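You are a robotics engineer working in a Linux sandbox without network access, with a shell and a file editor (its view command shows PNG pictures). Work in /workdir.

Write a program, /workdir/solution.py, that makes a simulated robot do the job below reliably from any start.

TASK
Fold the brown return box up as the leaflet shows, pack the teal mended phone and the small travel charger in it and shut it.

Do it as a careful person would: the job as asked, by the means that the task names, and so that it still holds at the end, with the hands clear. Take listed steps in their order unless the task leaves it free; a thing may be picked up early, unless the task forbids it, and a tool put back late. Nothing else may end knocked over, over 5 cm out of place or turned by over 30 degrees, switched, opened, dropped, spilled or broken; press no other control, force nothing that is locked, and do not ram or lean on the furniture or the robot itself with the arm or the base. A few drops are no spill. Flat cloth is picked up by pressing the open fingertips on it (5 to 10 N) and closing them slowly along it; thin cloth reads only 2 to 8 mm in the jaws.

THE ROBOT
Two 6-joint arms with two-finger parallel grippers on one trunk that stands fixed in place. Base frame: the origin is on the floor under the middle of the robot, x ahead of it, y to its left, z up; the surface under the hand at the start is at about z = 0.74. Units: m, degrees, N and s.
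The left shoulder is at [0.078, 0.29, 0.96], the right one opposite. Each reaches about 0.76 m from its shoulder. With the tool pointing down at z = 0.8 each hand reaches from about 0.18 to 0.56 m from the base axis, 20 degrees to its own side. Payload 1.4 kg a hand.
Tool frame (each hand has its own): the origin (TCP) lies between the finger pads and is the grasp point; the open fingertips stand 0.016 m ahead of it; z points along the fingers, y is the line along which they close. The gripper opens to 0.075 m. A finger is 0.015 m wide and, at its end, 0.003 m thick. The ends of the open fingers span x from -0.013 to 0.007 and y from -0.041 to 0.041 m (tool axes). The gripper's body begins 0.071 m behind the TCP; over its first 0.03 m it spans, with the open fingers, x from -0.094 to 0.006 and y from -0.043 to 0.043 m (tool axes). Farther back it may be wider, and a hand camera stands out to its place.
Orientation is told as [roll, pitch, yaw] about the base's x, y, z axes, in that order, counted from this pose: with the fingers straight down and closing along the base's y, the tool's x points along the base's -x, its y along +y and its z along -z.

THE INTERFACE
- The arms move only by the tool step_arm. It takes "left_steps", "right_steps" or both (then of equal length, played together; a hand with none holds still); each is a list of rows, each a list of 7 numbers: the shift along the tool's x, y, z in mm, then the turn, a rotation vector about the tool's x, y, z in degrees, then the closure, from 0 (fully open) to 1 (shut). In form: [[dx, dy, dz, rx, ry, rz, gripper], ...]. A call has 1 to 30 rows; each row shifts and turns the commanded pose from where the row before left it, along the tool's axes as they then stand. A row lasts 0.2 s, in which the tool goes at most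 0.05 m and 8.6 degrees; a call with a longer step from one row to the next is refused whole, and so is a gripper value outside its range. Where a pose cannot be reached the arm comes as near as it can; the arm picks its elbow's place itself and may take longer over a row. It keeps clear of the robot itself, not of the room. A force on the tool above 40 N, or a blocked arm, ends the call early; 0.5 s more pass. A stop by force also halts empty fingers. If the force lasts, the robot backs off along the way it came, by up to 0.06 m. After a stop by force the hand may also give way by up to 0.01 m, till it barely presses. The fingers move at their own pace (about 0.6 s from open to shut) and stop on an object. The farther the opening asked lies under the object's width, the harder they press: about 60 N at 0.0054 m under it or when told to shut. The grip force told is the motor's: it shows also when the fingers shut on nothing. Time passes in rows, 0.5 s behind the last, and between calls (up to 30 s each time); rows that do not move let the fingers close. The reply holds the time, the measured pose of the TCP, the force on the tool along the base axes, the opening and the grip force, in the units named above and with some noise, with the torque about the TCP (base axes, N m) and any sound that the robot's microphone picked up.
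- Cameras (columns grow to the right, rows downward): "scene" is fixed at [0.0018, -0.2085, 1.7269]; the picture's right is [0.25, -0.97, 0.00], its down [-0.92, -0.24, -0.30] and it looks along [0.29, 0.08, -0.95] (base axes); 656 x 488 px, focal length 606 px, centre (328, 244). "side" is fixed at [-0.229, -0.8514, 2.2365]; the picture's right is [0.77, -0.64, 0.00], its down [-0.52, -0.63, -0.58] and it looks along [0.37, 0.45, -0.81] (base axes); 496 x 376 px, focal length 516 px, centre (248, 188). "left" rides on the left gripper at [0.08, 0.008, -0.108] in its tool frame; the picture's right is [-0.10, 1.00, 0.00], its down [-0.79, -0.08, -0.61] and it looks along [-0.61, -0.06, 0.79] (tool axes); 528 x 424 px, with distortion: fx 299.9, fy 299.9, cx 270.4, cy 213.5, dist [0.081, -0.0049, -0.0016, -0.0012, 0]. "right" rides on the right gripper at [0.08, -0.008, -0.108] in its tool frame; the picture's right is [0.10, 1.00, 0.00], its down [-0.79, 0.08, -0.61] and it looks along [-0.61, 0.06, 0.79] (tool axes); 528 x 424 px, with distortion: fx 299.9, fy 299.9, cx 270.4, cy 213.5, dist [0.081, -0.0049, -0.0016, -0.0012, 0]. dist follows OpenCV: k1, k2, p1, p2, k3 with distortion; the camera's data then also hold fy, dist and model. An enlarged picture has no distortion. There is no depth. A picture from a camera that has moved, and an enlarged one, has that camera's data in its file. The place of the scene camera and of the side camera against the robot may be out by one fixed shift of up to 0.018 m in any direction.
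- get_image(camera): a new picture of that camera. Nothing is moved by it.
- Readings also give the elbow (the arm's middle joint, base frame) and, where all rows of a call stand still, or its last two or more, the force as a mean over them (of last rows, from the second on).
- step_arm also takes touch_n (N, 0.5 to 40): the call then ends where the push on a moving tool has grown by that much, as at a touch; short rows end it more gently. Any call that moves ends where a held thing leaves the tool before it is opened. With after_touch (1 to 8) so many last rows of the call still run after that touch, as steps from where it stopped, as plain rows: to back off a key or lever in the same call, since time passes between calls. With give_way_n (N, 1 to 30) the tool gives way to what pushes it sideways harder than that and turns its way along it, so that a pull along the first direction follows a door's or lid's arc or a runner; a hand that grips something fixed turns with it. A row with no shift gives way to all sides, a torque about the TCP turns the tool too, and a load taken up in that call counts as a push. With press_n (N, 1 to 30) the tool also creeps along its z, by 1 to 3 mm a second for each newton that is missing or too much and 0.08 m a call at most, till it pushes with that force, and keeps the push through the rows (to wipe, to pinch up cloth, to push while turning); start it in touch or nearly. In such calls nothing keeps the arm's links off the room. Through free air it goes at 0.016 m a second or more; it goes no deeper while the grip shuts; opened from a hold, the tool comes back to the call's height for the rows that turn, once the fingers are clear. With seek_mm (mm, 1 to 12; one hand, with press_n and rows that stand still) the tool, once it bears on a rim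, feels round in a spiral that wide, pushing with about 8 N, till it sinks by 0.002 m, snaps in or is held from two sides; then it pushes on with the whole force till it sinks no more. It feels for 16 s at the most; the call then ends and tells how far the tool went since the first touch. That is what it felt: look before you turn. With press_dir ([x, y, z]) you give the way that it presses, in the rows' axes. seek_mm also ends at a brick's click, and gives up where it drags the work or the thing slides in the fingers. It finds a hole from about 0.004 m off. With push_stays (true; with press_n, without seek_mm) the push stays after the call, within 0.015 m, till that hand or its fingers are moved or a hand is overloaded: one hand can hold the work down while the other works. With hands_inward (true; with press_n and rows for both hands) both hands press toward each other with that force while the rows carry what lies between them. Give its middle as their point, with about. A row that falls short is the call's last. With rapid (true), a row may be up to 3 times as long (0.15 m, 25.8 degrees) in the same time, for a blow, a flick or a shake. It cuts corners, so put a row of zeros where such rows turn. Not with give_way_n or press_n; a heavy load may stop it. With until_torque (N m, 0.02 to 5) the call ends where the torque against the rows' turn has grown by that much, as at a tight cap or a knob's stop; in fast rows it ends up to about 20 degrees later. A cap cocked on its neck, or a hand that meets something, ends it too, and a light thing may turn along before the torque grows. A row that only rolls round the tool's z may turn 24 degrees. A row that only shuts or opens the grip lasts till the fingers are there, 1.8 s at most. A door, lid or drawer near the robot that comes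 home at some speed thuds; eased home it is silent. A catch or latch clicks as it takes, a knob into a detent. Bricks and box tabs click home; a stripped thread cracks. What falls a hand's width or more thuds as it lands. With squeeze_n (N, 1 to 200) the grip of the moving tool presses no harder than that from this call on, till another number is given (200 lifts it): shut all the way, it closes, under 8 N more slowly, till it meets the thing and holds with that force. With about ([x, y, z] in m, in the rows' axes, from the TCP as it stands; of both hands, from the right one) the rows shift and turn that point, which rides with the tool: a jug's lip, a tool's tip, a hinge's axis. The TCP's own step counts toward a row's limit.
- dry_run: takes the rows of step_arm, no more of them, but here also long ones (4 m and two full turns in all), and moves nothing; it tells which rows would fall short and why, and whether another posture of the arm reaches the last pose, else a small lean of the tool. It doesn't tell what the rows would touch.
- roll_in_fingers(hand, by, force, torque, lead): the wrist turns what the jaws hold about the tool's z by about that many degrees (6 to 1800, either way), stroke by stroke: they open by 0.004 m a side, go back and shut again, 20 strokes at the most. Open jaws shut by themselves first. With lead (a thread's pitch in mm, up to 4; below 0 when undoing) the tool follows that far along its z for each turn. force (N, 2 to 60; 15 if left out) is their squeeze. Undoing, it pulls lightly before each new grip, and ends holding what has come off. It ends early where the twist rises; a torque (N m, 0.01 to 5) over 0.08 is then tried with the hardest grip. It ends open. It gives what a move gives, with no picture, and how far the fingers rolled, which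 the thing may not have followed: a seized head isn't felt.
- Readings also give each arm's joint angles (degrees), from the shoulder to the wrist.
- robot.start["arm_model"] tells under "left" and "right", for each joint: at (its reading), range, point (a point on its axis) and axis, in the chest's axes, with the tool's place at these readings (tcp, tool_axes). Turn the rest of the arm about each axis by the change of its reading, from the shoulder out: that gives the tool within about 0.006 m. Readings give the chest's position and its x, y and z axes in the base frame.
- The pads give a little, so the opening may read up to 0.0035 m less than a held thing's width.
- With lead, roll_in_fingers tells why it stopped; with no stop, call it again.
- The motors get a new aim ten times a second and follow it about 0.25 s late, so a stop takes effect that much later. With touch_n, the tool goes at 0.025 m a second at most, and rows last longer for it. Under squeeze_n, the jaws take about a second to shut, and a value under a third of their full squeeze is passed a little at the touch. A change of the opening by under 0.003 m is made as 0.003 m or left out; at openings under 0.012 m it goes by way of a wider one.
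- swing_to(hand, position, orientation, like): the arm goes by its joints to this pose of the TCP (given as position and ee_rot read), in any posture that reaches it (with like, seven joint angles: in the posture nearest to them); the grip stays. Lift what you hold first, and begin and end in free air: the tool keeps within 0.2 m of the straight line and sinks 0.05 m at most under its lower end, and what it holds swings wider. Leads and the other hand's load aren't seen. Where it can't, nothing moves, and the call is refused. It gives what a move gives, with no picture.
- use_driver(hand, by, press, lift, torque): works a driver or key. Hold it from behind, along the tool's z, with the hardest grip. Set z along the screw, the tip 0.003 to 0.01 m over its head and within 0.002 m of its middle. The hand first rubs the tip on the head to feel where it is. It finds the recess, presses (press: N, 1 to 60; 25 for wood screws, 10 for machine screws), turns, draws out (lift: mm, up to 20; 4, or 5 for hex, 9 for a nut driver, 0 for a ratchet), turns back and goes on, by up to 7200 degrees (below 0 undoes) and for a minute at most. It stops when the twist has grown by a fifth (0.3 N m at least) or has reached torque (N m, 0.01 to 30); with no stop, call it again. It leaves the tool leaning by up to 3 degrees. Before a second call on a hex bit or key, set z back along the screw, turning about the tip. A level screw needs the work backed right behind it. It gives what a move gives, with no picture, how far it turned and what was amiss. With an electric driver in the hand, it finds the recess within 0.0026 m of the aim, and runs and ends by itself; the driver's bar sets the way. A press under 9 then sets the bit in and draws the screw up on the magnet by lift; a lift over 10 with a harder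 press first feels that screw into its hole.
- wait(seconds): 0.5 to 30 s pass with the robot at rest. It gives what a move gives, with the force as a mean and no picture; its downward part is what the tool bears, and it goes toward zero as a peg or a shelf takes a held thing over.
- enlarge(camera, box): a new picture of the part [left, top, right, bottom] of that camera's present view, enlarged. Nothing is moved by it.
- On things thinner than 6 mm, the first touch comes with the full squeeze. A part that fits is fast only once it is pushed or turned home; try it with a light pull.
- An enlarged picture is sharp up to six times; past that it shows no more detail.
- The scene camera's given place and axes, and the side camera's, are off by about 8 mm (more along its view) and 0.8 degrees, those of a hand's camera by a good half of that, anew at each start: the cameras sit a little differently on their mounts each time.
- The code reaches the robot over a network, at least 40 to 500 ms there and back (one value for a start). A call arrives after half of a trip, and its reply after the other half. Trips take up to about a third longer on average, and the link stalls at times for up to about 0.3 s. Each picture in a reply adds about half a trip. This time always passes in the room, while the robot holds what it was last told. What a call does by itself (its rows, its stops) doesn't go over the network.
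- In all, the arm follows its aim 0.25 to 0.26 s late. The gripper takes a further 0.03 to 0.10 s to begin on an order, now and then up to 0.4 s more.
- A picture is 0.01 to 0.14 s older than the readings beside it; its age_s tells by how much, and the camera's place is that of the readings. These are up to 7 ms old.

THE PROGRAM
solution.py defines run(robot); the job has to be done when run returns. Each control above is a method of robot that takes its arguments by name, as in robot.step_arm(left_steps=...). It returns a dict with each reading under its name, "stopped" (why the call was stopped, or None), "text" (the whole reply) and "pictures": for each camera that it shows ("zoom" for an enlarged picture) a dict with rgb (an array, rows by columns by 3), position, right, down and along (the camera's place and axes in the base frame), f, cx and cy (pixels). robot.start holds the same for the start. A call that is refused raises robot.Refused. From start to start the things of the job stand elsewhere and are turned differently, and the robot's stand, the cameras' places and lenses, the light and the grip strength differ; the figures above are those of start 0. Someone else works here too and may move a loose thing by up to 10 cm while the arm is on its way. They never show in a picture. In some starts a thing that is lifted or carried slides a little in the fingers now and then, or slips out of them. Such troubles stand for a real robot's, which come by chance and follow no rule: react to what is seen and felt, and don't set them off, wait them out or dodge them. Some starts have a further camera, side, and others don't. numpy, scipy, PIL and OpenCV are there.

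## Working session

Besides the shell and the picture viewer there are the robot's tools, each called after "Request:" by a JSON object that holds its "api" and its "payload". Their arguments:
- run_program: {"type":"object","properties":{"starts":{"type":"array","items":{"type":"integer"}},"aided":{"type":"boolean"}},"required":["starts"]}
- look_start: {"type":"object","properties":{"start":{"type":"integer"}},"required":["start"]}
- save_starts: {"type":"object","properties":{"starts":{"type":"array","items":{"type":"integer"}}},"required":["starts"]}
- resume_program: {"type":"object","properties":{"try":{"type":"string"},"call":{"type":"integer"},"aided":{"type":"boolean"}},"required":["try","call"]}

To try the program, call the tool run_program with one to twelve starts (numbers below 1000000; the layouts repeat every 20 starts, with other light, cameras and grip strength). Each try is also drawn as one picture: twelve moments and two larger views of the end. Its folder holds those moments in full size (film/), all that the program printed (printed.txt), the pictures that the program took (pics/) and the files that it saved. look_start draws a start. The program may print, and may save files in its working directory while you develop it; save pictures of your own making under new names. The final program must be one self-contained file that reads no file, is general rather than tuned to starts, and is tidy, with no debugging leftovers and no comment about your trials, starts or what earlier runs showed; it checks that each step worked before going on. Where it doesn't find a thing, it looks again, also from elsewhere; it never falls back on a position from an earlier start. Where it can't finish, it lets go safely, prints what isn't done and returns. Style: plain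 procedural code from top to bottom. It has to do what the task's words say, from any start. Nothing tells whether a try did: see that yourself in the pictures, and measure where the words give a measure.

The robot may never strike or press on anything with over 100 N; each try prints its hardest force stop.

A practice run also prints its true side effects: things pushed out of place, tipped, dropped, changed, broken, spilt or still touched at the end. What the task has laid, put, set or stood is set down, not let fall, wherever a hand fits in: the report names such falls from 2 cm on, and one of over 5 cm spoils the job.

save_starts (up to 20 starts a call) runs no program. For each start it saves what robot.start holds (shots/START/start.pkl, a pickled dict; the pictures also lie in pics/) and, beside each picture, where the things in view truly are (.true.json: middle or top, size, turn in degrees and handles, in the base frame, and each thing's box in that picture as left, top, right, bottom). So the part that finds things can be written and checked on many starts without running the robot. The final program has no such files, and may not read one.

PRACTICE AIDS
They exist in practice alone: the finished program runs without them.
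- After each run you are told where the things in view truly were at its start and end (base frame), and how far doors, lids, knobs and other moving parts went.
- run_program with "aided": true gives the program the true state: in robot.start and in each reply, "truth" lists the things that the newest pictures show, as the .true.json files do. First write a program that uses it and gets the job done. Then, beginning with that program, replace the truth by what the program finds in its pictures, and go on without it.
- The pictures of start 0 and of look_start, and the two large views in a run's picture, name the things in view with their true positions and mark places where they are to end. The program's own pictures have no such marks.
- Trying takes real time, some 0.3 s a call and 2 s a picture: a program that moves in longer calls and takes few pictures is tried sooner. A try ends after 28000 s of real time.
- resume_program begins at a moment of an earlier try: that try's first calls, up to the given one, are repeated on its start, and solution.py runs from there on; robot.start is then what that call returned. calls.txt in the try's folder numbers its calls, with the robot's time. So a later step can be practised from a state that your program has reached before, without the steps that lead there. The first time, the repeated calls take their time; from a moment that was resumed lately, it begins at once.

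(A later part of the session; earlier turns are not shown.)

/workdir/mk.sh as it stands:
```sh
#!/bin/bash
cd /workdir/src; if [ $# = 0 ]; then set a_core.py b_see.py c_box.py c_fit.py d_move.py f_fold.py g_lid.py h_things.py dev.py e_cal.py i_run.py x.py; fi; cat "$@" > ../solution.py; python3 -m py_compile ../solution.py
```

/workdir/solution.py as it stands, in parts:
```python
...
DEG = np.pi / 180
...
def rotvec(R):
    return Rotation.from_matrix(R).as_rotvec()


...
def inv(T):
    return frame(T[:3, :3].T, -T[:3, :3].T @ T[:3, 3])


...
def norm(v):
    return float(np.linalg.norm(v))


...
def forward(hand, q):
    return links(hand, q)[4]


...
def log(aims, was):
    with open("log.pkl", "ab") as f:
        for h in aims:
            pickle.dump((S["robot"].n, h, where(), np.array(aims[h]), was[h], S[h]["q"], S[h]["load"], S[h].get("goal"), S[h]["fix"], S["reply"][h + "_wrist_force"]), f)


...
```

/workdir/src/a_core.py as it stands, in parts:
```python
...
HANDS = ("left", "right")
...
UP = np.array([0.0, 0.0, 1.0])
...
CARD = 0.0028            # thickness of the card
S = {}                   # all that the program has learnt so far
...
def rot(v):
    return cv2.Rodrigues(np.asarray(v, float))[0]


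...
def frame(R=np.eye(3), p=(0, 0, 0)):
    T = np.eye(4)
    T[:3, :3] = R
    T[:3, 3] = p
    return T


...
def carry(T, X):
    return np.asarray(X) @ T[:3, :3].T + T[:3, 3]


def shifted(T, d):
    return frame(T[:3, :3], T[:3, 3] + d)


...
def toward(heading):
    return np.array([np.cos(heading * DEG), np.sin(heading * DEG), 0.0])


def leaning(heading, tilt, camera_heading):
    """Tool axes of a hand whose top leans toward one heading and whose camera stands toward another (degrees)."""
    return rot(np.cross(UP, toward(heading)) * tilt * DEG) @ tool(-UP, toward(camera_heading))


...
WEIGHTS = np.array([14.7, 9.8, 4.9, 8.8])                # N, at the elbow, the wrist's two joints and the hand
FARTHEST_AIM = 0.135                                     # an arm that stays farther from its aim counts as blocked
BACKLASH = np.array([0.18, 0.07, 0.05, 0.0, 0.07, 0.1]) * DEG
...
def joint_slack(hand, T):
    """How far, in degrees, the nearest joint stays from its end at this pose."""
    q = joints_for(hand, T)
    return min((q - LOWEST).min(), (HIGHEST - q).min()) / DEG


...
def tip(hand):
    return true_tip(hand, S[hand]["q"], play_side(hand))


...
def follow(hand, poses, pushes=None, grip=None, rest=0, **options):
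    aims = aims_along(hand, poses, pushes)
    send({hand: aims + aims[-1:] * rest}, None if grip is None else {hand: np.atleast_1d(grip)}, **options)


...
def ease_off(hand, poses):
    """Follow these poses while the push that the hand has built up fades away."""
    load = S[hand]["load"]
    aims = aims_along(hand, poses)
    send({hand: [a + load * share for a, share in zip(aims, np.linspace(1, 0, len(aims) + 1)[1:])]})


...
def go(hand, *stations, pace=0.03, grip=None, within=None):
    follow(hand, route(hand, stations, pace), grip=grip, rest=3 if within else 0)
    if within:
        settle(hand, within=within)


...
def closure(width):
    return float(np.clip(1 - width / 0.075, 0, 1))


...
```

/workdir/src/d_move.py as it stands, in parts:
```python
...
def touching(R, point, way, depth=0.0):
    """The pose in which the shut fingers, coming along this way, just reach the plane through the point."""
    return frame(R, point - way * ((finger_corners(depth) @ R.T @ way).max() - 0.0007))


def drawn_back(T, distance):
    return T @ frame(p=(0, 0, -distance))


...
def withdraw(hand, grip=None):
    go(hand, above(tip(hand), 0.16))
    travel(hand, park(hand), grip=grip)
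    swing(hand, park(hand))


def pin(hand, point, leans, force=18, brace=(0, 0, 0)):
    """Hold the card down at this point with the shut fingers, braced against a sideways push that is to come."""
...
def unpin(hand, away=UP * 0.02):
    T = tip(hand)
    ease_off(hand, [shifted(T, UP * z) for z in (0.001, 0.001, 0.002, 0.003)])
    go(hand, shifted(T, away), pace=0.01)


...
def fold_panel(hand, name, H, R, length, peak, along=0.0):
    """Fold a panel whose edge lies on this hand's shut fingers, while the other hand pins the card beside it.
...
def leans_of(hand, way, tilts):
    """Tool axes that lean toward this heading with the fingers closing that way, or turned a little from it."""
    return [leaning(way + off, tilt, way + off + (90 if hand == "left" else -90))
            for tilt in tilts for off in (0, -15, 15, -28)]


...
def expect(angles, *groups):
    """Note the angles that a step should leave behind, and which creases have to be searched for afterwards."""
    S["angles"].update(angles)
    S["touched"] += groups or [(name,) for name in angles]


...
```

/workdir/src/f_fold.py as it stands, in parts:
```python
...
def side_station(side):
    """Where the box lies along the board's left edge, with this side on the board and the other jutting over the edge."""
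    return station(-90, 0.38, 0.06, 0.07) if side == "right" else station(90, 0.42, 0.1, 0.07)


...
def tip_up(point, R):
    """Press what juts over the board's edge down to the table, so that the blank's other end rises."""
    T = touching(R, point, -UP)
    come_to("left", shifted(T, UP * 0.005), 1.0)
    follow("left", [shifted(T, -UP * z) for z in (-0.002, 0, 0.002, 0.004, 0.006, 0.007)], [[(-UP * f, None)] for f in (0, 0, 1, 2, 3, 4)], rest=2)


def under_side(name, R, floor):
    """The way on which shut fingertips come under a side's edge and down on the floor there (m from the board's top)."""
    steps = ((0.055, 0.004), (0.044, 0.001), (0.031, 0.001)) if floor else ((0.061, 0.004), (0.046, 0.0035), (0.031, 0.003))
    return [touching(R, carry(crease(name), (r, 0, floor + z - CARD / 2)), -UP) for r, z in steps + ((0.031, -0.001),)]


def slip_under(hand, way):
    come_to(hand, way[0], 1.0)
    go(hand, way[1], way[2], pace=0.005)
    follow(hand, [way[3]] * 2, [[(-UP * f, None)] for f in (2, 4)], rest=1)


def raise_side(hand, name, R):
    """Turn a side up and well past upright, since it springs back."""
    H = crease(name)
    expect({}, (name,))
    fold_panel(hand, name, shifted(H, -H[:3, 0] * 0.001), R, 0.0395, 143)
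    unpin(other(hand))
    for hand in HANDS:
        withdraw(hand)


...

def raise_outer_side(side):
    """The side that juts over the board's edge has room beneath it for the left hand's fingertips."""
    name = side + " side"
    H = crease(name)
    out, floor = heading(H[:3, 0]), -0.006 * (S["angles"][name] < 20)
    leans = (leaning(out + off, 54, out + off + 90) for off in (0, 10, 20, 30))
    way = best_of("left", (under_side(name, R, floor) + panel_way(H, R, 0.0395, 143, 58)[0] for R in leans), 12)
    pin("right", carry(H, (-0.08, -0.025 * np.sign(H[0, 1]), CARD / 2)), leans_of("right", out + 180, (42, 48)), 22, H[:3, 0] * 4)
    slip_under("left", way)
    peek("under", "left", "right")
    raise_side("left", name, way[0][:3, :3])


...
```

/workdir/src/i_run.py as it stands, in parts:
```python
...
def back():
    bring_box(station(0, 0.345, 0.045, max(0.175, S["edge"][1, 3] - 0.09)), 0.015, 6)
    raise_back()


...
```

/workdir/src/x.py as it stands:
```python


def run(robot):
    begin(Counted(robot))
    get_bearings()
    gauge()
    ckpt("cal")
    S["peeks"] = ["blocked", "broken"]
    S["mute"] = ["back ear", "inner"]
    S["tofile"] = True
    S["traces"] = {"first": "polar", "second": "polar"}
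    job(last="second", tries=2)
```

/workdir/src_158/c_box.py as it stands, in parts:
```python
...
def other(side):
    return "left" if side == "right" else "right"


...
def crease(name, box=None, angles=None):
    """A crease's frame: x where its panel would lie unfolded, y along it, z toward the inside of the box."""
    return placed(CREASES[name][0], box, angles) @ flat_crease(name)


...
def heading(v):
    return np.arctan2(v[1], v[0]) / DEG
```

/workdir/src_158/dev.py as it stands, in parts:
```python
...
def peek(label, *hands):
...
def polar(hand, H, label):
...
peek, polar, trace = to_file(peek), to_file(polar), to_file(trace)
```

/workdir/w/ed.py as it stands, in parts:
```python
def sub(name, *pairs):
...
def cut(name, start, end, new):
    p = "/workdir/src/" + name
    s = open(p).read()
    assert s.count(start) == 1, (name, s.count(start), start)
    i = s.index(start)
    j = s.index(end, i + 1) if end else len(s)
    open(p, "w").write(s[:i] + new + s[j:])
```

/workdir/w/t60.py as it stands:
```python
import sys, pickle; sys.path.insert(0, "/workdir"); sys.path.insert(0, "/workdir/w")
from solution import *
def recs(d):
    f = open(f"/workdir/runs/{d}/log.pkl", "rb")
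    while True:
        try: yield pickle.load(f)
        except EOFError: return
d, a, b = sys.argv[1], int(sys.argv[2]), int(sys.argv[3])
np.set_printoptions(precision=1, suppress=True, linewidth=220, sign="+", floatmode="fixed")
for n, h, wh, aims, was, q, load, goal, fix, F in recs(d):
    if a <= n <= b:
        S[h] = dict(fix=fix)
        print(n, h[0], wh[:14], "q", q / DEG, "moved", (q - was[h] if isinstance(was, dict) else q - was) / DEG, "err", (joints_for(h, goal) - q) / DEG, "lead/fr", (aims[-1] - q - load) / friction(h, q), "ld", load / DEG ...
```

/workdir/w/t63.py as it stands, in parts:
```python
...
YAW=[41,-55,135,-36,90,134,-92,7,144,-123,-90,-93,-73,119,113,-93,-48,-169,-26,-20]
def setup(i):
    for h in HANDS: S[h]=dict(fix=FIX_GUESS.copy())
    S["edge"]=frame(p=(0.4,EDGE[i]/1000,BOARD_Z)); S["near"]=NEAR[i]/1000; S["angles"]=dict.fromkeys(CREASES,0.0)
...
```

```bash
cd /workdir && python3 w/t60.py 161_start27 174 192 | cut -c1-230; python3 w/t60.py 161_start25 236 243| cut -c1-230;  python3 w/t60.py 161_start22 100 118| cut -c1-230
```

```text
175 r turn_by_f:1119 q [+33.6 +86.8 +23.7 +37.7 -44.1 +39.2] moved [+0.4 -0.1 -1.6 +0.4 +0.1 +0.1] err [-0.3 +4.6 -9.9 +7.4 +0.4 -0.0] lead/fr [-0.3 -1.3 +0.4 -0.7 +1.6 +0.1] ld [+0.6 -0.7 -0.4 -1.4 -1.5 +0.5]
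177 r turn_by_f:1119 q [+34.3 +84.9 +26.7 +34.6 -43.9 +40.7] moved [+0.6 -1.9 +3.0 -3.1 +0.2 +1.5] err [ -0.5  +5.9 -12.9 +10.7  +0.5  -1.0] lead/fr [+0.1 -0.2 -2.5 +2.5 +1.6 -0.4] ld [+1.4 -1.0 -0.7 -2.9 -2.7 +1.0]
179 r turn_by_f:1119 q [+34.9 +85.9 +24.8 +34.5 -43.4 +40.7] moved [+0.7 +1.0 -1.9 -0.1 +0.5 -0.1] err [ -0.4  +4.5 -10.9 +10.7  +0.3  -0.1] lead/fr [+0.2 +1.4 -3.6 +1.7 +1.4 -1.0] ld [+1.6 -0.3 -0.3 -2.4 -1.6 +0.7]
181 r turn_by_f:1119 q [+35.2 +86.5 +23.7 +35.5 -42.0 +40.8] moved [+0.3 +0.7 -1.1 +1.0 +1.4 +0.1] err [-0.1 +3.8 -9.9 +9.2 -0.8 +0.6] lead/fr [+1.4 -0.6 -1.4 -1.2 +0.1 +2.3] ld [+1.4 +0.6 +0.2 -1.1 -0.0 +0.2]
183 r turn_by_f:1119 q [+35.1 +85.6 +27.5 +33.5 -41.9 +41.1] moved [-0.1 -0.9 +3.8 -1.9 +0.1 +0.4] err [ -0.2  +4.7 -13.7 +11.3  -1.0  -0.0] lead/fr [-2.2 -0.9 -2.7 -0.3 -2.2 +1.3] ld [+1.7 +0.4 +0.0 -1.8 -0.6 +0.5]
185 r turn_by_f:1119 q [+34.6 +86.8 +22.9 +36.2 -44.7 +40.2] moved [-0.6 +1.2 -4.7 +2.7 -2.8 -0.9] err [-0.7 +4.0 -9.0 +9.0 +1.3 -0.4] lead/fr [-3.8 +0.6 -1.2 +3.0 +0.4 -1.8] ld [+1.8 -1.3 -0.9 -3.7 -3.5 +1.3]
187 r turn_by_f:1119 q [+35.5 +86.4 +26.8 +34.0 -42.0 +41.0] moved [+1.0 -0.4 +3.9 -2.2 +2.7 +0.8] err [ -0.5  +4.0 -13.0 +10.8  -0.9  +0.1] lead/fr [-0.1 -1.2 -2.4 -0.6 +0.0 +1.5] ld [+2.2 +0.4 +0.0 -2.3 -0.8 +0.6]
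189 r turn_by_f:1119 q [+34.7 +85.7 +25.9 +35.1 -44.1 +40.2] moved [-0.9 -0.7 -0.9 +1.1 -2.1 -0.8] err [ -0.9  +5.3 -12.1 +10.1  +0.6  -0.5] lead/fr [-4.5 -0.6 -2.9 +3.5 -0.3 -2.0] ld [+2.0 -1.7 -1.1 -4.3 -4.2 +1.5]
191 r turn_by_f:1119 q [+36.6 +84.7 +21.4 +32.9 -46.5 +41.9] moved [+1.9 -1.0 -4.5 -2.1 -2.4 +1.6] err [ -2.1  +5.8  -7.6 +12.2  +3.4  -1.4] lead/fr [-8.4 -0.0 +3.4 +3.1 +5.2 -1.0] ld [+2.7 -0.9 -0.8 -4.5 -3.3 +1.4]
236 r pin:1086/raise q [+53.4 +78.8 +38.4 +22.1  -7.7 +81.4] moved [-0.1 -0.2 -0.0 -0.2 +0.1 +0.0] err [+0.2 -0.2 -0.1 +0.2 -0.0 -0.3] lead/fr [-1.4 -0.8 -1.2 -0.3 -0.1 +0.3] ld [+0.0 +0.0 +0.0 +0.0 +0.0 +0.0]
237 r pin:1086/raise q [+53.4 +79.0 +37.2 +22.8  -7.8 +81.3] moved [-0.1 +0.2 -1.1 +0.7 -0.0 -0.1] err [+0.3 -0.3 +1.0 -0.5 +0.0 -0.2] lead/fr [-0.4 -1.1 -0.0 +0.2 -0.0 +0.3] ld [+0.0 +0.0 +0.0 +0.0 +0.0 +0.0]
238 r pin:1086/raise q [+53.6 +78.8 +37.8 +22.5  -7.8 +81.4] moved [+0.2 -0.2 +0.6 -0.3 -0.0 +0.1] err [+0.0 -0.1 +0.4 -0.2 +0.0 -0.3] lead/fr [+0.5 -1.2 +1.2 -1.0 +0.1 +0.0] ld [+0.0 +0.0 +0.0 +0.0 +0.0 +0.0]
239 r pin:1089/raise q [+53.8 +80.2 +37.0 +22.5  -7.4 +80.2] moved [+0.2 +1.4 -0.8 -0.0 +0.4 -1.2] err [-0.1 -0.4 +0.9 -1.0 -0.4 +0.9] lead/fr [+0.9 +0.8 +0.2 -2.1 -0.1 +0.4] ld [+0.7 +5.4 +3.1 +9.1 +2.4 -1.7]
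240 l ease_off:359/c q [ +37.7   -4.9 +109.0  +71.7   -1.6  +38.4] moved [-0.0 +0.0 -0.0 -0.0 -0.0 -0.0] err [+0.0 -0.0 +0.0 +0.0 +0.0 +0.0] lead/fr [+0.0 -0.0 +0.0 +0.0 +0.0 +0.0] ld [+0.0 +0.0 +0.0 +0.0 +0.0 +0.0]
241 l set_grip:402/c q [ +37.7   -4.9 +109.0  +71.7   -1.6  +38.4] moved [+0.0 +0.0 +0.0 +0.0 +0.0 +0.0] err [+0.0 -0.0 +0.0 +0.0 +0.0 +0.0] lead/fr [+0.0 -0.0 +0.0 +0.0 +0.0 +0.0] ld [+0.0 +0.0 +0.0 +0.0 +0.0 +0.0]
242 l clear_han:1209 q [+37.5  -5.1 +91.7 +86.6  -1.5 +38.3] moved [ -0.2  -0.2 -17.3 +14.9  +0.1  -0.1] err [+0.1 +2.5 -2.0 +2.2 -0.1 -0.0] lead/fr [-0.5 -0.9 -1.3 +1.4 +0.4 -0.4] ld [+0.0 +0.0 +0.0 +0.0 +0.0 +0.0]
243 l clear_han:1209 q [+37.7  -5.2 +91.6 +86.9  -1.5 +38.5] moved [+0.3 -0.1 -0.1 +0.3 -0.0 +0.2] err [-0.1 +0.1 +0.2 -0.3 -0.0 -0.1] lead/fr [+0.3 -0.2 -0.4 +0.3 -0.1 +0.2] ld [+0.0 +0.0 +0.0 +0.0 +0.0 +0.0]
100 l ease_off:359/u q [+13.8 +46.9 +90.6 +44.1  +6.3 +16.9] moved [-0.2 -0.3 -0.0 +0.4 +0.1 -0.0] err [+0.1 -0.2 -0.1 +0.0 -0.1 -0.1] lead/fr [-0.1 -1.2 -0.6 +1.1 +0.0 -0.5] ld [+0.0 +0.0 +0.0 +0.0 +0.0 +0.0]
101 l unpin:1095/rai q [+14.1 +45.1 +89.4 +46.7  +6.2 +16.8] moved [+0.3 -1.8 -1.2 +2.7 -0.1 -0.1] err [-0.2 -0.4 +0.3 +0.1 +0.0 +0.0] lead/fr [+1.0 -1.3 -0.6 +1.3 -0.6 -1.2] ld [+0.0 +0.0 +0.0 +0.0 +0.0 +0.0]
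103 l pin:1086/raise q [+13.7 +39.3 +84.8 +55.5  +6.3 +16.7] moved [-0.3 -5.8 -4.7 +8.7 +0.1 -0.1] err [+0.2 +0.2 +0.5 +1.1 -0.0 +0.1] lead/fr [-0.5 -0.9 -0.4 +3.3 -0.1 -0.3] ld [+0.0 +0.0 +0.0 +0.0 +0.0 +0.0]
104 l pin:1086/raise q [+11.2 +45.4 +86.3 +59.0 +38.9 +17.9] moved [ -2.6  +6.1  +1.5  +3.5 +32.6  +1.2] err [+0.2 -0.4 +0.1 -0.3 +1.3 -0.0] lead/fr [-0.8 +0.7 +1.2 -1.2 +2.6 +1.1] ld [+0.0 +0.0 +0.0 +0.0 +0.0 +0.0]
105 l pin:1086/raise q [+11.6 +52.1 +89.1 +49.3 +40.4 +18.2] moved [+0.4 +6.7 +2.8 -9.7 +1.5 +0.2] err [-0.1 -0.1 -0.6 +0.3 -0.2 -0.3] lead/fr [+1.2 +1.0 +0.2 -0.5 +0.8 +0.6] ld [+0.0 +0.0 +0.0 +0.0 +0.0 +0.0]
106 l pin:1086/raise q [+11.5 +52.1 +88.8 +49.5 +40.3 +18.3] moved [-0.0 -0.0 -0.3 +0.2 -0.1 +0.1] err [-0.1 -0.1 -0.3 +0.1 -0.1 -0.3] lead/fr [+0.7 +0.5 -1.2 +0.9 -0.8 +0.2] ld [+0.0 +0.0 +0.0 +0.0 +0.0 +0.0]
107 l pin:1086/raise q [+11.5 +52.1 +88.1 +49.6 +40.1 +18.2] moved [-0.1 +0.0 -0.7 +0.1 -0.3 -0.0] err [-0.0 -0.1 +0.3 +0.0 +0.1 -0.3] lead/fr [+0.5 +0.2 -0.7 +0.3 -0.8 +0.1] ld [+0.0 +0.0 +0.0 +0.0 +0.0 +0.0]
108 l pin:1089/raise q [+11.4 +53.6 +89.1 +47.4 +39.9 +17.7] moved [-0.1 +1.5 +0.9 -2.2 -0.2 -0.5] err [+0.0 -0.5 -0.5 +1.1 +0.3 +0.2] lead/fr [+0.5 +0.7 +0.3 +0.8 +0.7 -0.8] ld [-1.0 +5.3 +2.1 -9.3 -9.7 +2.8]
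110 r turn_by_f:1119 q [+38.8 +64.1 +74.4  +3.3 -35.1 +57.0] moved [+0.1 -1.4 +1.1 -0.5 +0.0 -0.2] err [+0.0 -0.3 -0.5 +0.6 -0.1 -0.0] lead/fr [+1.4 -1.2 +0.4 +1.8 -0.3 -1.0] ld [+0.4 -1.3 -0.9 -2.9 -2.3 +0.9]
112 r turn_by_f:1119 q [+38.9 +63.9 +74.3  +3.4 -35.1 +57.0] moved [+0.0 -0.2 -0.0 +0.1 +0.1 -0.0] err [-0.0 -0.1 -0.5 +0.5 -0.2 +0.0] lead/fr [+1.5 -1.1 -1.7 +1.6 -1.3 -0.7] ld [+0.5 -1.6 -1.1 -3.5 -2.7 +1.1]
114 r turn_by_f:1119 q [+38.9 +63.9 +74.1  +3.8 -35.2 +57.0] moved [+0.0 -0.0 -0.3 +0.4 -0.1 -0.0] err [-0.0 -0.1 -0.3 +0.1 -0.1 +0.1] lead/fr [+1.5 -1.1 -1.4 +1.1 -1.2 -0.4] ld [+0.6 -1.9 -1.3 -4.1 -3.2 +1.2]
116 r turn_by_f:1119 q [+38.9 +63.8 +73.7  +4.5 -35.3 +56.9] moved [+0.0 -0.1 -0.4 +0.7 -0.1 -0.0] err [+0.1 -0.2 -0.2 -0.2 +0.1 +0.2] lead/fr [+1.7 -1.1 -1.3 +0.8 -1.0 +1.5] ld [+0.7 -1.8 -1.3 -4.2 -3.1 +1.2]
118 r turn_by_f:1119 q [+39.0 +63.8 +73.6  +5.3 -34.9 +56.9] moved [+0.0 -0.0 -0.1 +0.9 +0.4 -0.0] err [+0.0 -0.1 -0.1 -1.0 -0.3 +0.2] lead/fr [+1.7 -1.1 -1.2 -1.8 -0.7 +1.5] ld [+0.8 -2.1 -1.5 -4.8 -3.6 +1.4]
```

```bash
cd /workdir && cat > w/t76.py <<'E'
import sys, pickle, glob; sys.path.insert(0, "/workdir")
from solution import *
def recs(d):
    f = open(f"{d}/log.pkl", "rb")
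    while True:
        try: yield pickle.load(f)
        except EOFError: return
out = []
for d in sorted(glob.glob("runs/16[01]_*") + glob.glob("runs/158_*")):
    stopped = {int(l.split()[0]) for l in open(d + "/calls.txt") if l[0].isdigit() and "block" in l}
    for n, h, wh, aims, was, q, load, goal, fix, F in recs(d):
        D = inv(forward(h, aims[-1])) @ forward(h, q)
        if norm(D[:3, 3]) > 0.11: out.append((round(norm(D[:3, 3]), 4), round(norm(rotvec(D[:3, :3])) / DEG, 1), np.abs(aims[-1] - q).max().round(3), d[5:], n, h, wh[:12], n in stopped))
out.sort(reverse=True)
for o in out[:25]: print(*o)
print(len(out))
E
python3 w/t76.py; grep -n -i block runs/161_start22/calls.txt | head; sed -n 117,121p runs/161_start22/calls.txt | cut -c1-200; head -12 runs/161_start22/trace.txt
```

```text
0.1331 18.0 0.127 158_start25 225 right pin:1068/rai False
0.1322 17.4 0.128 161_start25 239 right pin:1089/rai False
0.1319 17.3 0.116 161_start25 266 right pin:1089/rai False
0.1304 17.6 0.142 161_start22 243 right pin:1089/rai False
0.128 18.0 0.125 160_start31 606 right crease_fl:17 False
0.1272 17.2 0.134 158_start23 491 right crease_fl:17 False
0.1272 16.8 0.116 160_start27 214 right pin:1069/rai False
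0.127 18.3 0.131 160_start31 132 right pin:1069/rai False
0.1266 17.7 0.132 160_start31 182 right pin:1069/rai False
0.1264 17.5 0.13 160_start27 627 right crease_fl:17 False
0.1263 18.0 0.166 160_start28 144 right pin:1069/rai False
0.1263 17.3 0.123 160_start31 539 right crease_fl:17 False
0.1262 17.0 0.122 160_start39 642 right crease_fl:17 False
0.1261 17.1 0.115 158_start22 526 right crease_fl:17 False
0.126 17.6 0.136 160_start39 578 right crease_fl:17 False
0.1258 17.9 0.13 161_start31 149 right pin:1089/rai False
0.1258 17.4 0.144 158_start28 483 right crease_fl:17 False
0.1257 18.9 0.151 158_start22 707 right crease_fl:17 False
0.1256 17.3 0.13 160_start39 181 right pin:1069/rai False
0.1254 16.7 0.119 158_start27 175 right pin:1068/rai False
0.1252 17.2 0.119 160_start39 132 right pin:1069/rai False
0.1251 17.4 0.123 158_start31 127 right pin:1068/rai False
0.1249 17.3 0.126 158_start25 634 right crease_fl:17 False
0.1249 16.8 0.129 161_start30 169 right pin:1089/rai False
0.1247 23.7 0.408 158_start34 417 left press_tab:16 False
65
117 199.2 s get_image
118 201.2 s step_arm
119 202.5 s step_arm
120 204.0 s step_arm
121 206.3 s step_arm
108 0 0.0 [ 0  0 -6][0 0] true 13 r33 n-12 root -2,0
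110 0 0.0 [1 0 0][0 0] true 15 r36 n-7 root -3,-0
112 0 0.7 [1 0 1][0 0] true 16 r35 n-7 root -2,0
114 1 1.4 [1 0 0][0 0] true 17 r35 n-6 root -2,-0
116 1 1.4 [1 0 1][0 0] true 19 r36 n-6 root -3,0
159 0 0.0 [ 0 -1 -5][0 0] true 15 r32 n-12 root -2,-0
161 1 0.0 [0 1 0][0 0] true 22 r32 n-9 root -2,0
163 1 0.0 [0 1 0][0 0] true 22 r33 n-8 root -2,0
165 1 0.7 [0 1 1][0 0] true 23 r34 n-8 root -3,0
167 2 1.4 [1 0 1][-1  0] true 25 r33 n-7 root -3,0
169 3 1.4 [1 0 0][-1  0] true 27 r34 n-6 root -3,-0
171 4 1.4 [1 0 1][-1  0] true 33 r33 n-6 root -3,-0
```

```bash
cd /workdir && cat > w/t77.py <<'E'
import sys, pickle, glob; sys.path.insert(0, "/workdir")
from solution import *
def recs(d):
    f = open(f"runs/{d}/log.pkl", "rb")
    while True:
        try: yield pickle.load(f)
        except EOFError: return
for n, h, wh, aims, was, q, load, goal, fix, F in recs(sys.argv[1]):
    if int(sys.argv[2]) <= n <= int(sys.argv[3]):
        D = forward(h, aims[-1]) - forward(h, q)
        print(n, h, wh, D[:3, 3] * 1000, round(norm(D[:3, 3]), 4), (aims[-1] - q) / DEG, F, "moved", (forward(h, q) - forward(h, was[h] if isinstance(was, dict) else was))[:3, 3] * 1000)
E
python3 w/t77.py 161_start22 108 120; python3 w/t77.py 161_start22 157 173; python3 w/t77.py 161_start22 243 243;  python3 w/t77.py 161_start22 268 274; grep -l "was blocked" runs/1[3-6]*/printed.txt
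```

```text
108 left pin:1089/raise_inn [-15.1  16.3 -65.6] 0.0693 [-0.9  6.2  2.3 -8.8 -9.1  2.3] [-1.0, 4.0, 26.2] moved [ -3.3  -0.9 -13.7]
110 right turn_by_f:1119/fold_pane [ 0.1 17.8 41.6] 0.0453 [ 0.9 -3.2 -0.6 -1.5 -2.5  0.3] [3.1, 0.8, -5.4] moved [-0.4  0.5  7.8]
112 right turn_by_f:1119/fold_pane [ 3.9 25.8 56.4] 0.0622 [ 1.  -3.3 -2.4 -2.3 -3.8  0.6] [0.1, -2.7, -5.2] moved [0.1 0.4 1.4]
114 right turn_by_f:1119/fold_pane [ 4.4 28.3 61.1] 0.0675 [ 1.1 -3.5 -2.4 -3.2 -4.1  1. ] [-0.7, -3.1, -5.9] moved [0.  0.4 1.2]
116 right turn_by_f:1119/fold_pane [ 4.1 29.9 62.3] 0.0692 [ 1.2 -3.6 -2.3 -3.6 -3.9  2.1] [-1.2, -3.0, -5.2] moved [-0.3  0.5  1.7]
118 right turn_by_f:1119/fold_pane [ 8.7 35.5 70.9] 0.0797 [ 1.3 -3.8 -2.4 -6.2 -4.1  2.3] [-0.2, -0.6, -2.0] moved [-0.8 -1.1 -1.2]
119 left ease_off:359/clear_han [ 0.6  0.4 -0.9] 0.0012 [ 0.   0.1 -0.1 -0.2 -0.1 -0. ] [0.3, 1.7, 4.6] moved [-0.6 -0.4  0.9]
120 left set_grip:402/clear_han [ 0.6  0.4 -1.1] 0.0013 [ 0.   0.2 -0.1 -0.2 -0.1 -0. ] [0.9, 1.5, 3.2] moved [0.  0.  0.2]
157 left pin:1086/raise_inn [ 7.9 -1.1 11.1] 0.0137 [-0.3 -1.1 -1.2  0.9  0.3 -0.2] [0.6, 0.8, -0.5] moved [ 0.6 -1.   0.1]
158 left pin:1086/raise_inn [ 6.2  1.8 10.8] 0.0126 [ 0.1 -1.3 -0.8  0.8  0.1 -0.2] [0.0, -0.3, -1.7] moved [2.9 1.7 2.2]
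159 left pin:1089/raise_inn [-13.6  20.3 -67.1] 0.0714 [ -0.7   6.2   2.2  -9.3 -10.    2.4] [0.4, 4.4, 24.9] moved [ -5.3   0.5 -14.4]
161 right turn_by_f:1119/fold_pane [ 2.4 16.7 39.3] 0.0427 [ 0.8 -3.2 -0.4 -1.6 -1.3  1.4] [3.5, -0.3, -6.1] moved [-1.2  3.9  9.9]
163 right turn_by_f:1119/fold_pane [ 7.6 22.7 49.4] 0.0548 [ 0.9 -3.2 -1.9 -2.1 -1.5  1.2] [0.5, -2.8, -4.5] moved [ 0.  -0.4  0.5]
165 right turn_by_f:1119/fold_pane [ 4.6 25.4 56.1] 0.0617 [ 0.9 -3.4 -1.9 -3.  -3.4  1.1] [0.2, -2.0, -5.7] moved [0.1 0.3 1.3]
167 right turn_by_f:1119/fold_pane [ 5.9 29.1 61.8] 0.0685 [ 1.1 -3.5 -2.3 -4.3 -3.8  0.6] [0.2, -2.9, -3.7] moved [-0.2  0.6  1.8]
169 right turn_by_f:1119/fold_pane [ 6.5 28.7 58.5] 0.0655 [ 1.3 -3.4 -2.5 -3.1 -2.3  1.2] [-1.2, -4.9, -4.2] moved [-0.1  0.9  1.9]
171 right turn_by_f:1119/fold_pane [ 7.4 29.4 57. ] 0.0646 [ 1.3 -3.3 -2.1 -3.9 -1.7  2.2] [-1.3, -5.6, -3.3] moved [-0.1  1.4  3.1]
173 right turn_by_f:1119/fold_pane [ 6.5 28.5 50.5] 0.0583 [ 1.4 -2.8 -1.6 -4.8 -1.5  2.2] [-1.7, -6.0, -2.3] moved [0.1 2.6 4.1]
243 right pin:1089/raise_out [ -39.6  -55.5 -111.1] 0.1304 [ 1.   7.3  2.   8.2  4.3 -1.8] [-0.1, -2.1, 2.9] moved [-1.2  3.4 -8.1]
268 right pin:1089/raise_out [ -32.6  -56.6 -104.8] 0.1235 [ 0.3  6.2  3.5  6.3  3.9 -1.8] [-2.0, -6.6, 15.0] moved [ -7.7  -0.3 -18.3]
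269 left slip_unde:1397/raise_out [ 0.6 -0.6  0.3] 0.0009 [-0.2 -0.2  0.1 -0.1  0.   0.1] [-0.8, -0.1, -0.3] moved [-0.1  0.   0. ]
270 left slip_unde:1397/raise_out [ 3.5 -1.5  0.8] 0.0039 [ 0.1  1.1 -1.1  0.7  1.6 -1. ] [-2.7, -1.6, -0.8] moved [ 189.6  -21.8 -133.8]
271 left slip_unde:1397/raise_out [ 3.9 -2.6 -5.2] 0.007 [-0.4  0.9 -0.2 -1.2  0.9 -0.5] [-2.1, -1.5, 1.1] moved [  3.1  -2.7 -88.2]
272 left slip_unde:1397/raise_out [4.9 1.  6.5] 0.0082 [-0.2 -1.6  1.  -1.4  0.4 -0.4] [2.2, 2.5, 0.0] moved [ 0.8  0.7 -0.7]
273 left slip_unde:1397/raise_out [4.8 2.2 8.9] 0.0104 [-0.1 -1.9  0.8 -1.   0.2 -0.2] [1.6, 2.8, -0.6] moved [-0.5 -0.3 -0.2]
274 left slip_unde:1397/raise_out [ 6.6  4.  13.9] 0.0159 [-0.1 -1.6 -1.1  1.1  0.1 -0.1] [0.7, -0.4, -1.8] moved [0.3 0.7 2.9]
runs/154_start22/printed.txt
runs/154_start39/printed.txt
runs/158_start25/printed.txt
runs/160_start30/printed.txt
runs/161_start22/printed.txt
runs/161_start25/printed.txt
```

```bash
cd /workdir && grep -B1 -A2 "STOP.*blocked" runs/154_start{22,39}/printed.txt runs/158_start25/printed.txt runs/160_start30/printed.txt | cut -c1-150; cat > w/t76.py <<'E'
import sys, pickle, glob; sys.path.insert(0, "/workdir")
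from solution import *
def recs(d):
    f = open(f"{d}/log.pkl", "rb")
    while True:
        try: yield pickle.load(f)
        except EOFError: return
out = []
for d in sorted(glob.glob("runs/16[01]_*") + glob.glob("runs/15[48]_*")):
    R = list(recs(d))
    for k, (n, h, wh, aims, was, q, load, goal, fix, F) in enumerate(R):
        D = (forward(h, aims[-1]) - forward(h, q))[:3, 3]
        stop = k + 1 < len(R) and "clear_h" in R[k + 1][2] and "clear_h" not in wh and "withdraw" not in wh
        mv = (forward(h, q) - forward(h, was[h] if isinstance(was, dict) else was))[:3, 3]
        if norm(D) > 0.06 and (stop or D[2] > -0.02 and norm(D) > 0.075): out.append((round(norm(D), 4), D * 1000, round(norm(F), 1), round(norm(mv) * 1000, 1), d[5:], n, h[0], wh[:12], "STOP" * stop))
out.sort(key=lambda o: -o[0])
for i, o in enumerate(out):
    if i < 22 or o[-1]: print(*o)
print(len(out))
E
python3 w/t76.py
```

```text
runs/154_start22/printed.txt-200 move t 379,305,-89 Lside 75(73)
runs/154_start22/printed.txt:STOP turn_by_f:1093/fold_pane row 2 (right hand): the arm was blocked; the commanded pose
runs/154_start22/printed.txt-Could not second this time: stopped in row 2 (right hand): the arm was blocked; the commanded pose is now the measured on
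runs/154_start22/printed.txt-244 second 379,308,-90 Lside 75(73)
runs/154_start22/printed.txt:STOP turn_by_f:1093/fold_pane row 2 (right hand): the arm was blocked; the commanded pose
runs/154_start22/printed.txt-Could not second this time: stopped in row 2 (right hand): the arm was blocked; the commanded pose is now the measured on
runs/154_start22/printed.txt-291 second 380,311,-90
--
runs/154_start39/printed.txt-586 back 375,135,-3 bk 39(41) flap 26(1!)
runs/154_start39/printed.txt:STOP crease_fl:1689/flap row 23 (right hand): the arm was blocked (hand on something
runs/154_start39/printed.txt-Could not flap this time: stopped in row 23 (right hand): the arm was blocked (hand on something outside); the commanded 
runs/154_start39/printed.txt-629 flap 375,134,-3
--
runs/158_start25/printed.txt-r 0 f 2.8 c -4 218 first 426,291,95 Lside 72(70)
runs/158_start25/printed.txt:STOP pin:1068/raise_out row 11 (right hand): the arm was blocked; the commanded pos
runs/158_start25/printed.txt-Could not second this time: stopped in row 11 (right hand): the arm was blocked; the commanded pose is now the measured o
runs/158_start25/printed.txt-242 second 426,291,95
--
runs/160_start30/printed.txt-64 room 376,292,-90
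runs/160_start30/printed.txt:f 2.1 r 14 STOP turn_by_f:1094/fold_pane row 2 (right hand): the arm was blocked; the commanded pose
runs/160_start30/printed.txt-Could not first this time: stopped in row 2 (right hand): the arm was blocked; the commanded pose is now the measured one
runs/160_start30/printed.txt-133 first 380,320,-92 Rside 50(50)
0.1909 [-160.1   98.8   32.8] 2.8 207.0 154_start23 447 l withdraw:105 
0.1331 [ -43.5  -62.7 -109.1] 3.1 92.6 154_start39 603 r crease_fl:16 STOP
0.1331 [ -46.4  -59.4 -109.7] 3.0 10.5 158_start25 225 r pin:1068/rai STOP
0.1322 [ -45.4  -56.6 -110.5] 2.2 11.2 161_start25 239 r pin:1089/rai STOP
0.1319 [ -46.2  -57.  -109.6] 2.3 14.5 161_start25 266 r pin:1089/rai STOP
0.1304 [ -39.6  -55.5 -111.1] 3.6 8.9 161_start22 243 r pin:1089/rai STOP
0.1085 [-26.3 -78.1 -70.5] 4.7 29.7 154_start23 1008 l track:345/sh STOP
0.1058 [  3.4  -5.6 105.6] 4.1 0.1 158_start27 448 r clear_han:11 
0.1012 [-20.9 -75.  -64.7] 2.7 23.5 154_start23 936 l track:345/sh STOP
0.0992 [ 2.4 -6.3 99. ] 2.4 0.1 158_start31 418 r clear_han:11 
0.0954 [ 4.5  1.5 95.3] 12.6 0.2 160_start39 467 l clear_han:11 
0.0943 [-86.2  36.6  11.1] 2.1 304.8 154_start22 575 l withdraw:105 
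0.0927 [-25.2   5.4  89. ] 4.9 4.6 158_start27 447 r clear_han:11 
0.0925 [-19.5   5.6  90.2] 2.2 0.1 158_start31 417 r clear_han:11 
0.0863 [11.5 61.4 59.5] 12.2 0.3 160_start39 466 l clear_han:11 
0.0797 [ 8.7 35.5 70.9] 2.1 1.8 161_start22 118 r turn_by_f:11 STOP
0.078 [14.6 29.6 70.7] 0.5 2.8 154_start22 227 r turn_by_f:10 STOP
0.0777 [ 8.1 33.7 69.6] 1.1 1.6 154_start22 274 r turn_by_f:10 STOP
0.0769 [-70.6  29.6   8. ] 1.5 313.1 158_start23 400 l withdraw:105 
0.0646 [52.1 37.4 -7.8] 12.5 141.9 154_start31 149 l slide_box:13 STOP
0.0638 [ 5.9 31.3 55.3] 2.8 22.8 160_start30 116 r turn_by_f:10 STOP
21
```

```bash
cd /workdir/w && cat > t78.py <<'E'
from t63 import *
for i in (2, 5, 7, 10, 11, 12, 19, 0, 6, 14, 16):
    setup(i); S["near"] += 0.01; S["edge"][1, 3] += 0.012
    side = "right" if YAW[i] < 0 else "left"
    S["box"] = side_station(side)
    H = crease(side + " side"); out = heading(H[:3, 0])
    s = f"{i:2d} {np.int32(S['box'][:2,3]*1000)} "
    for lean in (50, 40, 30, 20):
        s += f"| {lean}:"
        for aside in (0, 10, 20, 30):
            R = rot(np.cross(UP, toward(out)) * lean * DEG) @ leaning(out - 90, aside, out - 90)
            T = frame(R, carry(H, (-0.008, 0, 0.012)))
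            s += f"{joint_slack('right', T):4.0f}"
    s += "  yaw:"
    for lean, off in ((40, 20), (35, 30), (40, 40)):
        T = frame(leaning(out - off, lean, out - off - 90), carry(H, (-0.008, 0, 0.012)))
        s += f"{joint_slack('right', T):4.0f}"
    print(s)
E
python3 t78.py
```

```text
 2 [420 267] | 50:  40  47  51  49| 40:  25  45  51  53| 30:  -8  28  45  52| 20:  -8  -8  25  40  yaw:  44  35  25
 5 [420 298] | 50:  27  42  47  48| 40:  -3  33  46  49| 30:  -8   5  31  44| 20:  -8  -8  -8  23  yaw:  39  33  23
 7 [484 242] | 50:   9  39  45  48| 40:  -8  25  44  49| 30:  -8  -8  29  45| 20:  -8  -8  -8  29  yaw:  33  34  30
10 [380 294] | 50:  42  48  48  46| 40:  33  47  52  49| 30:   3  32  46  52| 20:  -8  -8  26  39  yaw:  39  30  20
11 [410 248] | 50:  44  50  52  50| 40:  38  50  55  54| 30:  18  41  53  56| 20:  -8  19  39  51  yaw:  44  35  25
12 [380 287] | 50:  43  49  49  46| 40:  36  48  52  50| 30:  12  36  49  52| 20:  -8   5  30  42  yaw:  40  30  21
19 [418 265] | 50:  40  47  51  49| 40:  27  46  51  53| 30:  -8  30  46  52| 20:  -8  -8  27  42  yaw:  44  35  25
 0 [420 126] | 50:  41  49  49  41| 40:  50  57  54  46| 30:  54  61  61  52| 20:  43  58  64  60  yaw:  55  46  35
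 6 [380 159] | 50:  44  53  45  39| 40:  52  60  51  44| 30:  57  63  58  51| 20:  48  60  64  60  yaw:  49  40  29
14 [420 128] | 50:  41  49  50  42| 40:  50  57  55  46| 30:  53  61  62  53| 20:  43  58  64  61  yaw:  55  46  35
16 [380  97] | 50:  41  45  36  29| 40:  50  50  40  33| 30:  59  57  47  38| 20:  53  65  55  46  yaw:  47  46  35
```

```bash
cd /workdir && cat > w/e173.py <<'E'
from ed import *
sub("a_core.py", ("FARTHEST_AIM = 0.135 ", "FARTHEST_AIM = 0.124 "))
cut("f_fold.py", "def raise_side(", "def raise_outer_side(", '''def prying(H, anchor, lean, width):
    """The right hand's pose, leaning away from the crease H, with its lower fingertip on the board at the anchor (all in mm)."""
    out = heading(H[:3, 0])
    R = rot(np.cross(UP, H[:3, 0]) * lean * DEG) @ leaning(out - 90, np.interp(lean, (26, 50), (25, 12)), out - 90)
    across = H[:3, :3] @ (-np.cos(lean * DEG), 0, np.sin(lean * DEG))
    return shifted(touching(R, carry(H, (anchor / 1000, 0, -CARD / 2)), -UP), across * width / 2000)


def pry(H, anchor, leans, widths, force):
    """Stand one fingertip on the board beside a crease, push the panel over by opening the hand, and shut it again."""
    poses = [prying(H, anchor, lean, width) for lean, width in zip(leans, widths)]
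    pushes = [[(-UP * force - H[:3, 0] * min(3, width / 5), prying(H, anchor, lean, 0)[:3, 3])] for lean, width in zip(leans, widths)]
    grips = [closure(width / 1000) for width in widths]
    follow("right", poses[:1] * 3, [[(-UP * force * share, None)] for share in (0.4, 0.7, 1)], rest=1)
    polar("right", H, "anchored")
    follow("right", poses[1:], pushes[1:], grips[1:], rest=2)
    polar("right", H, f"pried {S['right']['width'] * 1000:.0f} " + str(np.int32(np.round((tip("right") - poses[-1])[:3, 3] @ H[:3, :3] * 1000))))
    follow("right", poses[-2::-1], pushes[-2::-1], grips[-2::-1], rest=1)
    ease_off("right", [shifted(poses[0], UP * z) for z in (0, 0.001, 0.002)])
    polar("right", H, "shut")


def raise_inner_side(side):
    """Tip the blank over the board's edge, so that the right hand gets under the side that lies on the board.
    A first stroke breaks the crease; the second goes far past upright, since the card springs back."""
    name, far = side + " side", other(side) + " side"
    H = crease(name)
    out, flat = heading(H[:3, 0]), S["angles"][name] < 20
    if flat:
        tip_up(carry(crease(far), (-0.009 if S["angles"][far] > 20 else 0.031, 0, CARD / 2)), leaning(out + 180, 5, out - 90))
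        peek("tipped", "left")
    slip_under("right", under_side(name, prying(H, 31, 50, 0)[:3, :3], 0))
    peek("under", "right")
    if flat:
        unpin("left")
    pin("left", carry(H, (-0.075, 0, CARD / 2)), leans_of("left", out + 180, (40, 30)), 22, H[:3, 0] * 4)
    pinned = tip("left")
    expect({name: 74}, (name,))
    pry(shifted(H, -H[:3, 0] * 0.001), 31, [50] * 9, np.linspace(0, 34, 9), 6)
    H = shifted(H, H[:3, 0] * ((tip("left") - pinned)[:3, 3] @ H[:3, 0] - 0.001))
    go("right", shifted(prying(H, 19, 50, 0), UP * 0.002), pace=0.004, within=0.0015)
    widths = np.linspace(0, 45, 14)
    pry(H, 19, np.interp(widths, (26, 45), (50, 26)), widths, 10)
    print("c", round((tip("left") - pinned)[:3, 3] @ H[:3, 0] * 1000), end=" ")
    go("right", drawn_back(tip("right"), 0.05), pace=0.012)
    unpin("left")
    for hand in HANDS:
        withdraw(hand)


''')
sub("f_fold.py", ('''    raise_side("left", name, way[0][:3, :3])
''', '''    expect({}, (name,))
    fold_panel("left", name, shifted(H, -H[:3, 0] * 0.001), way[0][:3, :3], 0.0395, 143)
    unpin("right")
    for hand in HANDS:
        withdraw(hand)
'''))
E
cd w && python3 e173.py && cd .. && sed -i 's/S\["tofile"\] = True/S["tofile"] = False/; s/S\["traces"\] = .*/S["traces"] = {"first": "polar"}/; s/"blocked", "broken"/"blocked"/' src/x.py && ./mk.sh && cat src/x.py && python3 w/t62.py 2>&1 | tail -1; cat w/t62.py; python3 w/t77.py 161_start39 45 50
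```

```text
def run(robot):
    begin(Counted(robot))
    get_bearings()
    gauge()
    ckpt("cal")
    S["peeks"] = ["blocked"]
    S["mute"] = ["back ear", "inner"]
    S["tofile"] = False
    S["traces"] = {"first": "polar"}
    job(last="second", tries=2)
IndexError: list index out of range
import sys, pickle, glob; sys.path.insert(0, "/workdir")
from solution import *
def recs(d):
    f = open(f"/workdir/runs/{d}/log.pkl", "rb")
    while True:
        try: yield pickle.load(f)
        except EOFError: return
d, ck, a, b = sys.argv[1], sys.argv[2], int(sys.argv[3]), int(sys.argv[4])
state, _ = pickle.load(open(f"/workdir/runs/{d}/ck_{ck}.pkl", "rb")); S.update(state)
np.set_printoptions(precision=1, suppress=True, linewidth=220, sign="+", floatmode="fixed")
off = float(sys.argv[5]) if len(sys.argv) > 5 else 0
for n, h, wh, aims, was, q, load, goal, fix, F in recs(d):
    if a <= n <= b:
        T = true_tip(h, q, np.tanh((aims[-1] - q) / (0.2 * DEG)))
        s = -np.sign(T[2, 1]) * off / 1000
        P = lambda T: inbox_(carry(T, (0, s, 0)))
        print(n, h[0], wh[:16].ljust(16), "at", P(T), "goal", P(goal), "F", np.array(F) @ S["box"][:3, :3], "z", T[:3, 2] @ S["box"][:3, :3], "x", T[:3, 0] @ S["box"][:3, :3])
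45 left drag_by_s:1306/until [ 4.4 -3.   9.8] 0.0112 [-0.2 -1.8  1.2 -1.  -0.3 -0.2] [4.6, -1.6, -0.6] moved [-12.1   1.9  -5.7]
46 left drag_by_s:1306/until [-6.2  1.2 -6.8] 0.0093 [-0.2 -0.3  2.3 -0.5 -0.1 -0.1] [-2.9, 1.9, 0.2] moved [17.8 -9.9 35.3]
48 left ease_off:359/clear_han [ 1.6  0.4 -5.2] 0.0055 [ 0.1  0.6 -0.  -0.7  0.   0.1] [-0.6, 0.6, 0.7] moved [-1.8  3.  -2.1]
49 left set_grip:402/clear_han [ 1.6  0.4 -5.2] 0.0055 [ 0.1  0.6 -0.  -0.7  0.   0.1] [-1.1, 0.9, -0.6] moved [0. 0. 0.]
50 left clear_han:1209/until [-17.9   4.3   2.5] 0.0186 [-0.3 -4.6  8.7 -0.4  0.1 -0.4] [1.0, 0.3, -0.3] moved [ 10.5 -18.3  89.9]
```

```bash
cd /workdir && python3 w/t60.py 161_start39 41 46 | cut -c1-220; python3 - <<'E'
import sys, pickle; sys.path.insert(0, "/workdir")
from solution import *
f = open("runs/161_start39/log.pkl", "rb")
while True:
    n, h, wh, aims, was, q, load, goal, fix, F = pickle.load(f)
    if 43 <= n <= 46: print(n, aims[-1] / DEG, q / DEG, forward(h, aims[-1])[:3, 3] * 1000, forward(h, q)[:3, 3] * 1000)
    if n > 46: break
E
```

```text
42 l drag_by_s:1306 q [ +37.9   -3.8 +110.2  +71.4   -1.0  +36.6] moved [-0.2 -0.0 +0.0 -0.1 +0.1 -0.0] err [+0.1 +0.0 +0.0 +0.1 +0.0 -0.1] lead/fr [-0.5 +0.1 -0.6 +1.2 -0.0 +0.1] ld [+0.0 +0.0 +0.0 +0.0 +0.0 +0.0]
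43 l drag_by_s:1306 q [-23.9 +68.3 +27.9 +78.2  -7.7  -5.5] moved [-61.9 +72.1 -82.3  +6.8  -6.7 -42.1] err [+0.8 +0.4 -2.4 +2.4 -0.3 -0.2] lead/fr [+0.9 +1.3 -4.2 +5.4 -1.5 -1.6] ld [+0.0 +0.0 +0.0 +0.0 +0.0 +0.0]
44 l drag_by_s:1306 q [-22.9 +78.4 +25.6 +73.4  -8.1  -6.0] moved [ +1.1 +10.1  -2.3  -4.8  -0.4  -0.6] err [-0.4 -2.3 +3.6 -0.8 +0.2 +0.3] lead/fr [+0.3 -0.4 +3.6 -2.6 -0.9 -0.7] ld [+0.0 +0.0 +0.0 +0.0 +0.0 +0.0]
45 l drag_by_s:1306 q [-23.2 +76.6 +30.8 +72.3  -8.1  -6.1] moved [-0.3 -1.8 +5.2 -1.1 +0.0 -0.0] err [-0.1 -0.5 -1.7 +0.3 +0.1 +0.3] lead/fr [-0.7 -1.1 +1.5 -2.0 -0.5 -0.3] ld [+0.0 +0.0 +0.0 +0.0 +0.0 +0.0]
46 l drag_by_s:1306 q [-23.5 +74.5 +26.4 +73.5  -8.1  -6.1] moved [-0.3 -2.1 -4.4 +1.2 -0.1 -0.0] err [+0.2 +1.6 +2.8 -0.9 +0.2 +0.3] lead/fr [-0.6 -0.2 +3.0 -0.9 -0.1 -0.1] ld [+0.0 +0.0 +0.0 +0.0 +0.0 +0.0]
43 [-23.7  70.4  24.7  81.2  -8.6  -6.4] [-23.9  68.3  27.9  78.2  -7.7  -5.5] [516.8 121.8 845.4] [519.8 115.6 848.3]
44 [-22.8  77.8  28.4  72.1  -8.7  -6.4] [-22.9  78.4  25.6  73.4  -8.1  -6. ] [523.  127.5 764.9] [526.  123.9 770.9]
45 [-23.4  74.8  32.   71.2  -8.4  -6.2] [-23.2  76.6  30.8  72.3  -8.1  -6.1] [518.3 122.8 775. ] [513.9 125.8 765.2]
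46 [-23.6  74.2  28.7  73.   -8.2  -6.2] [-23.5  74.5  26.4  73.5  -8.1  -6.1] [525.5 117.1 793.7] [531.7 115.9 800.5]
```

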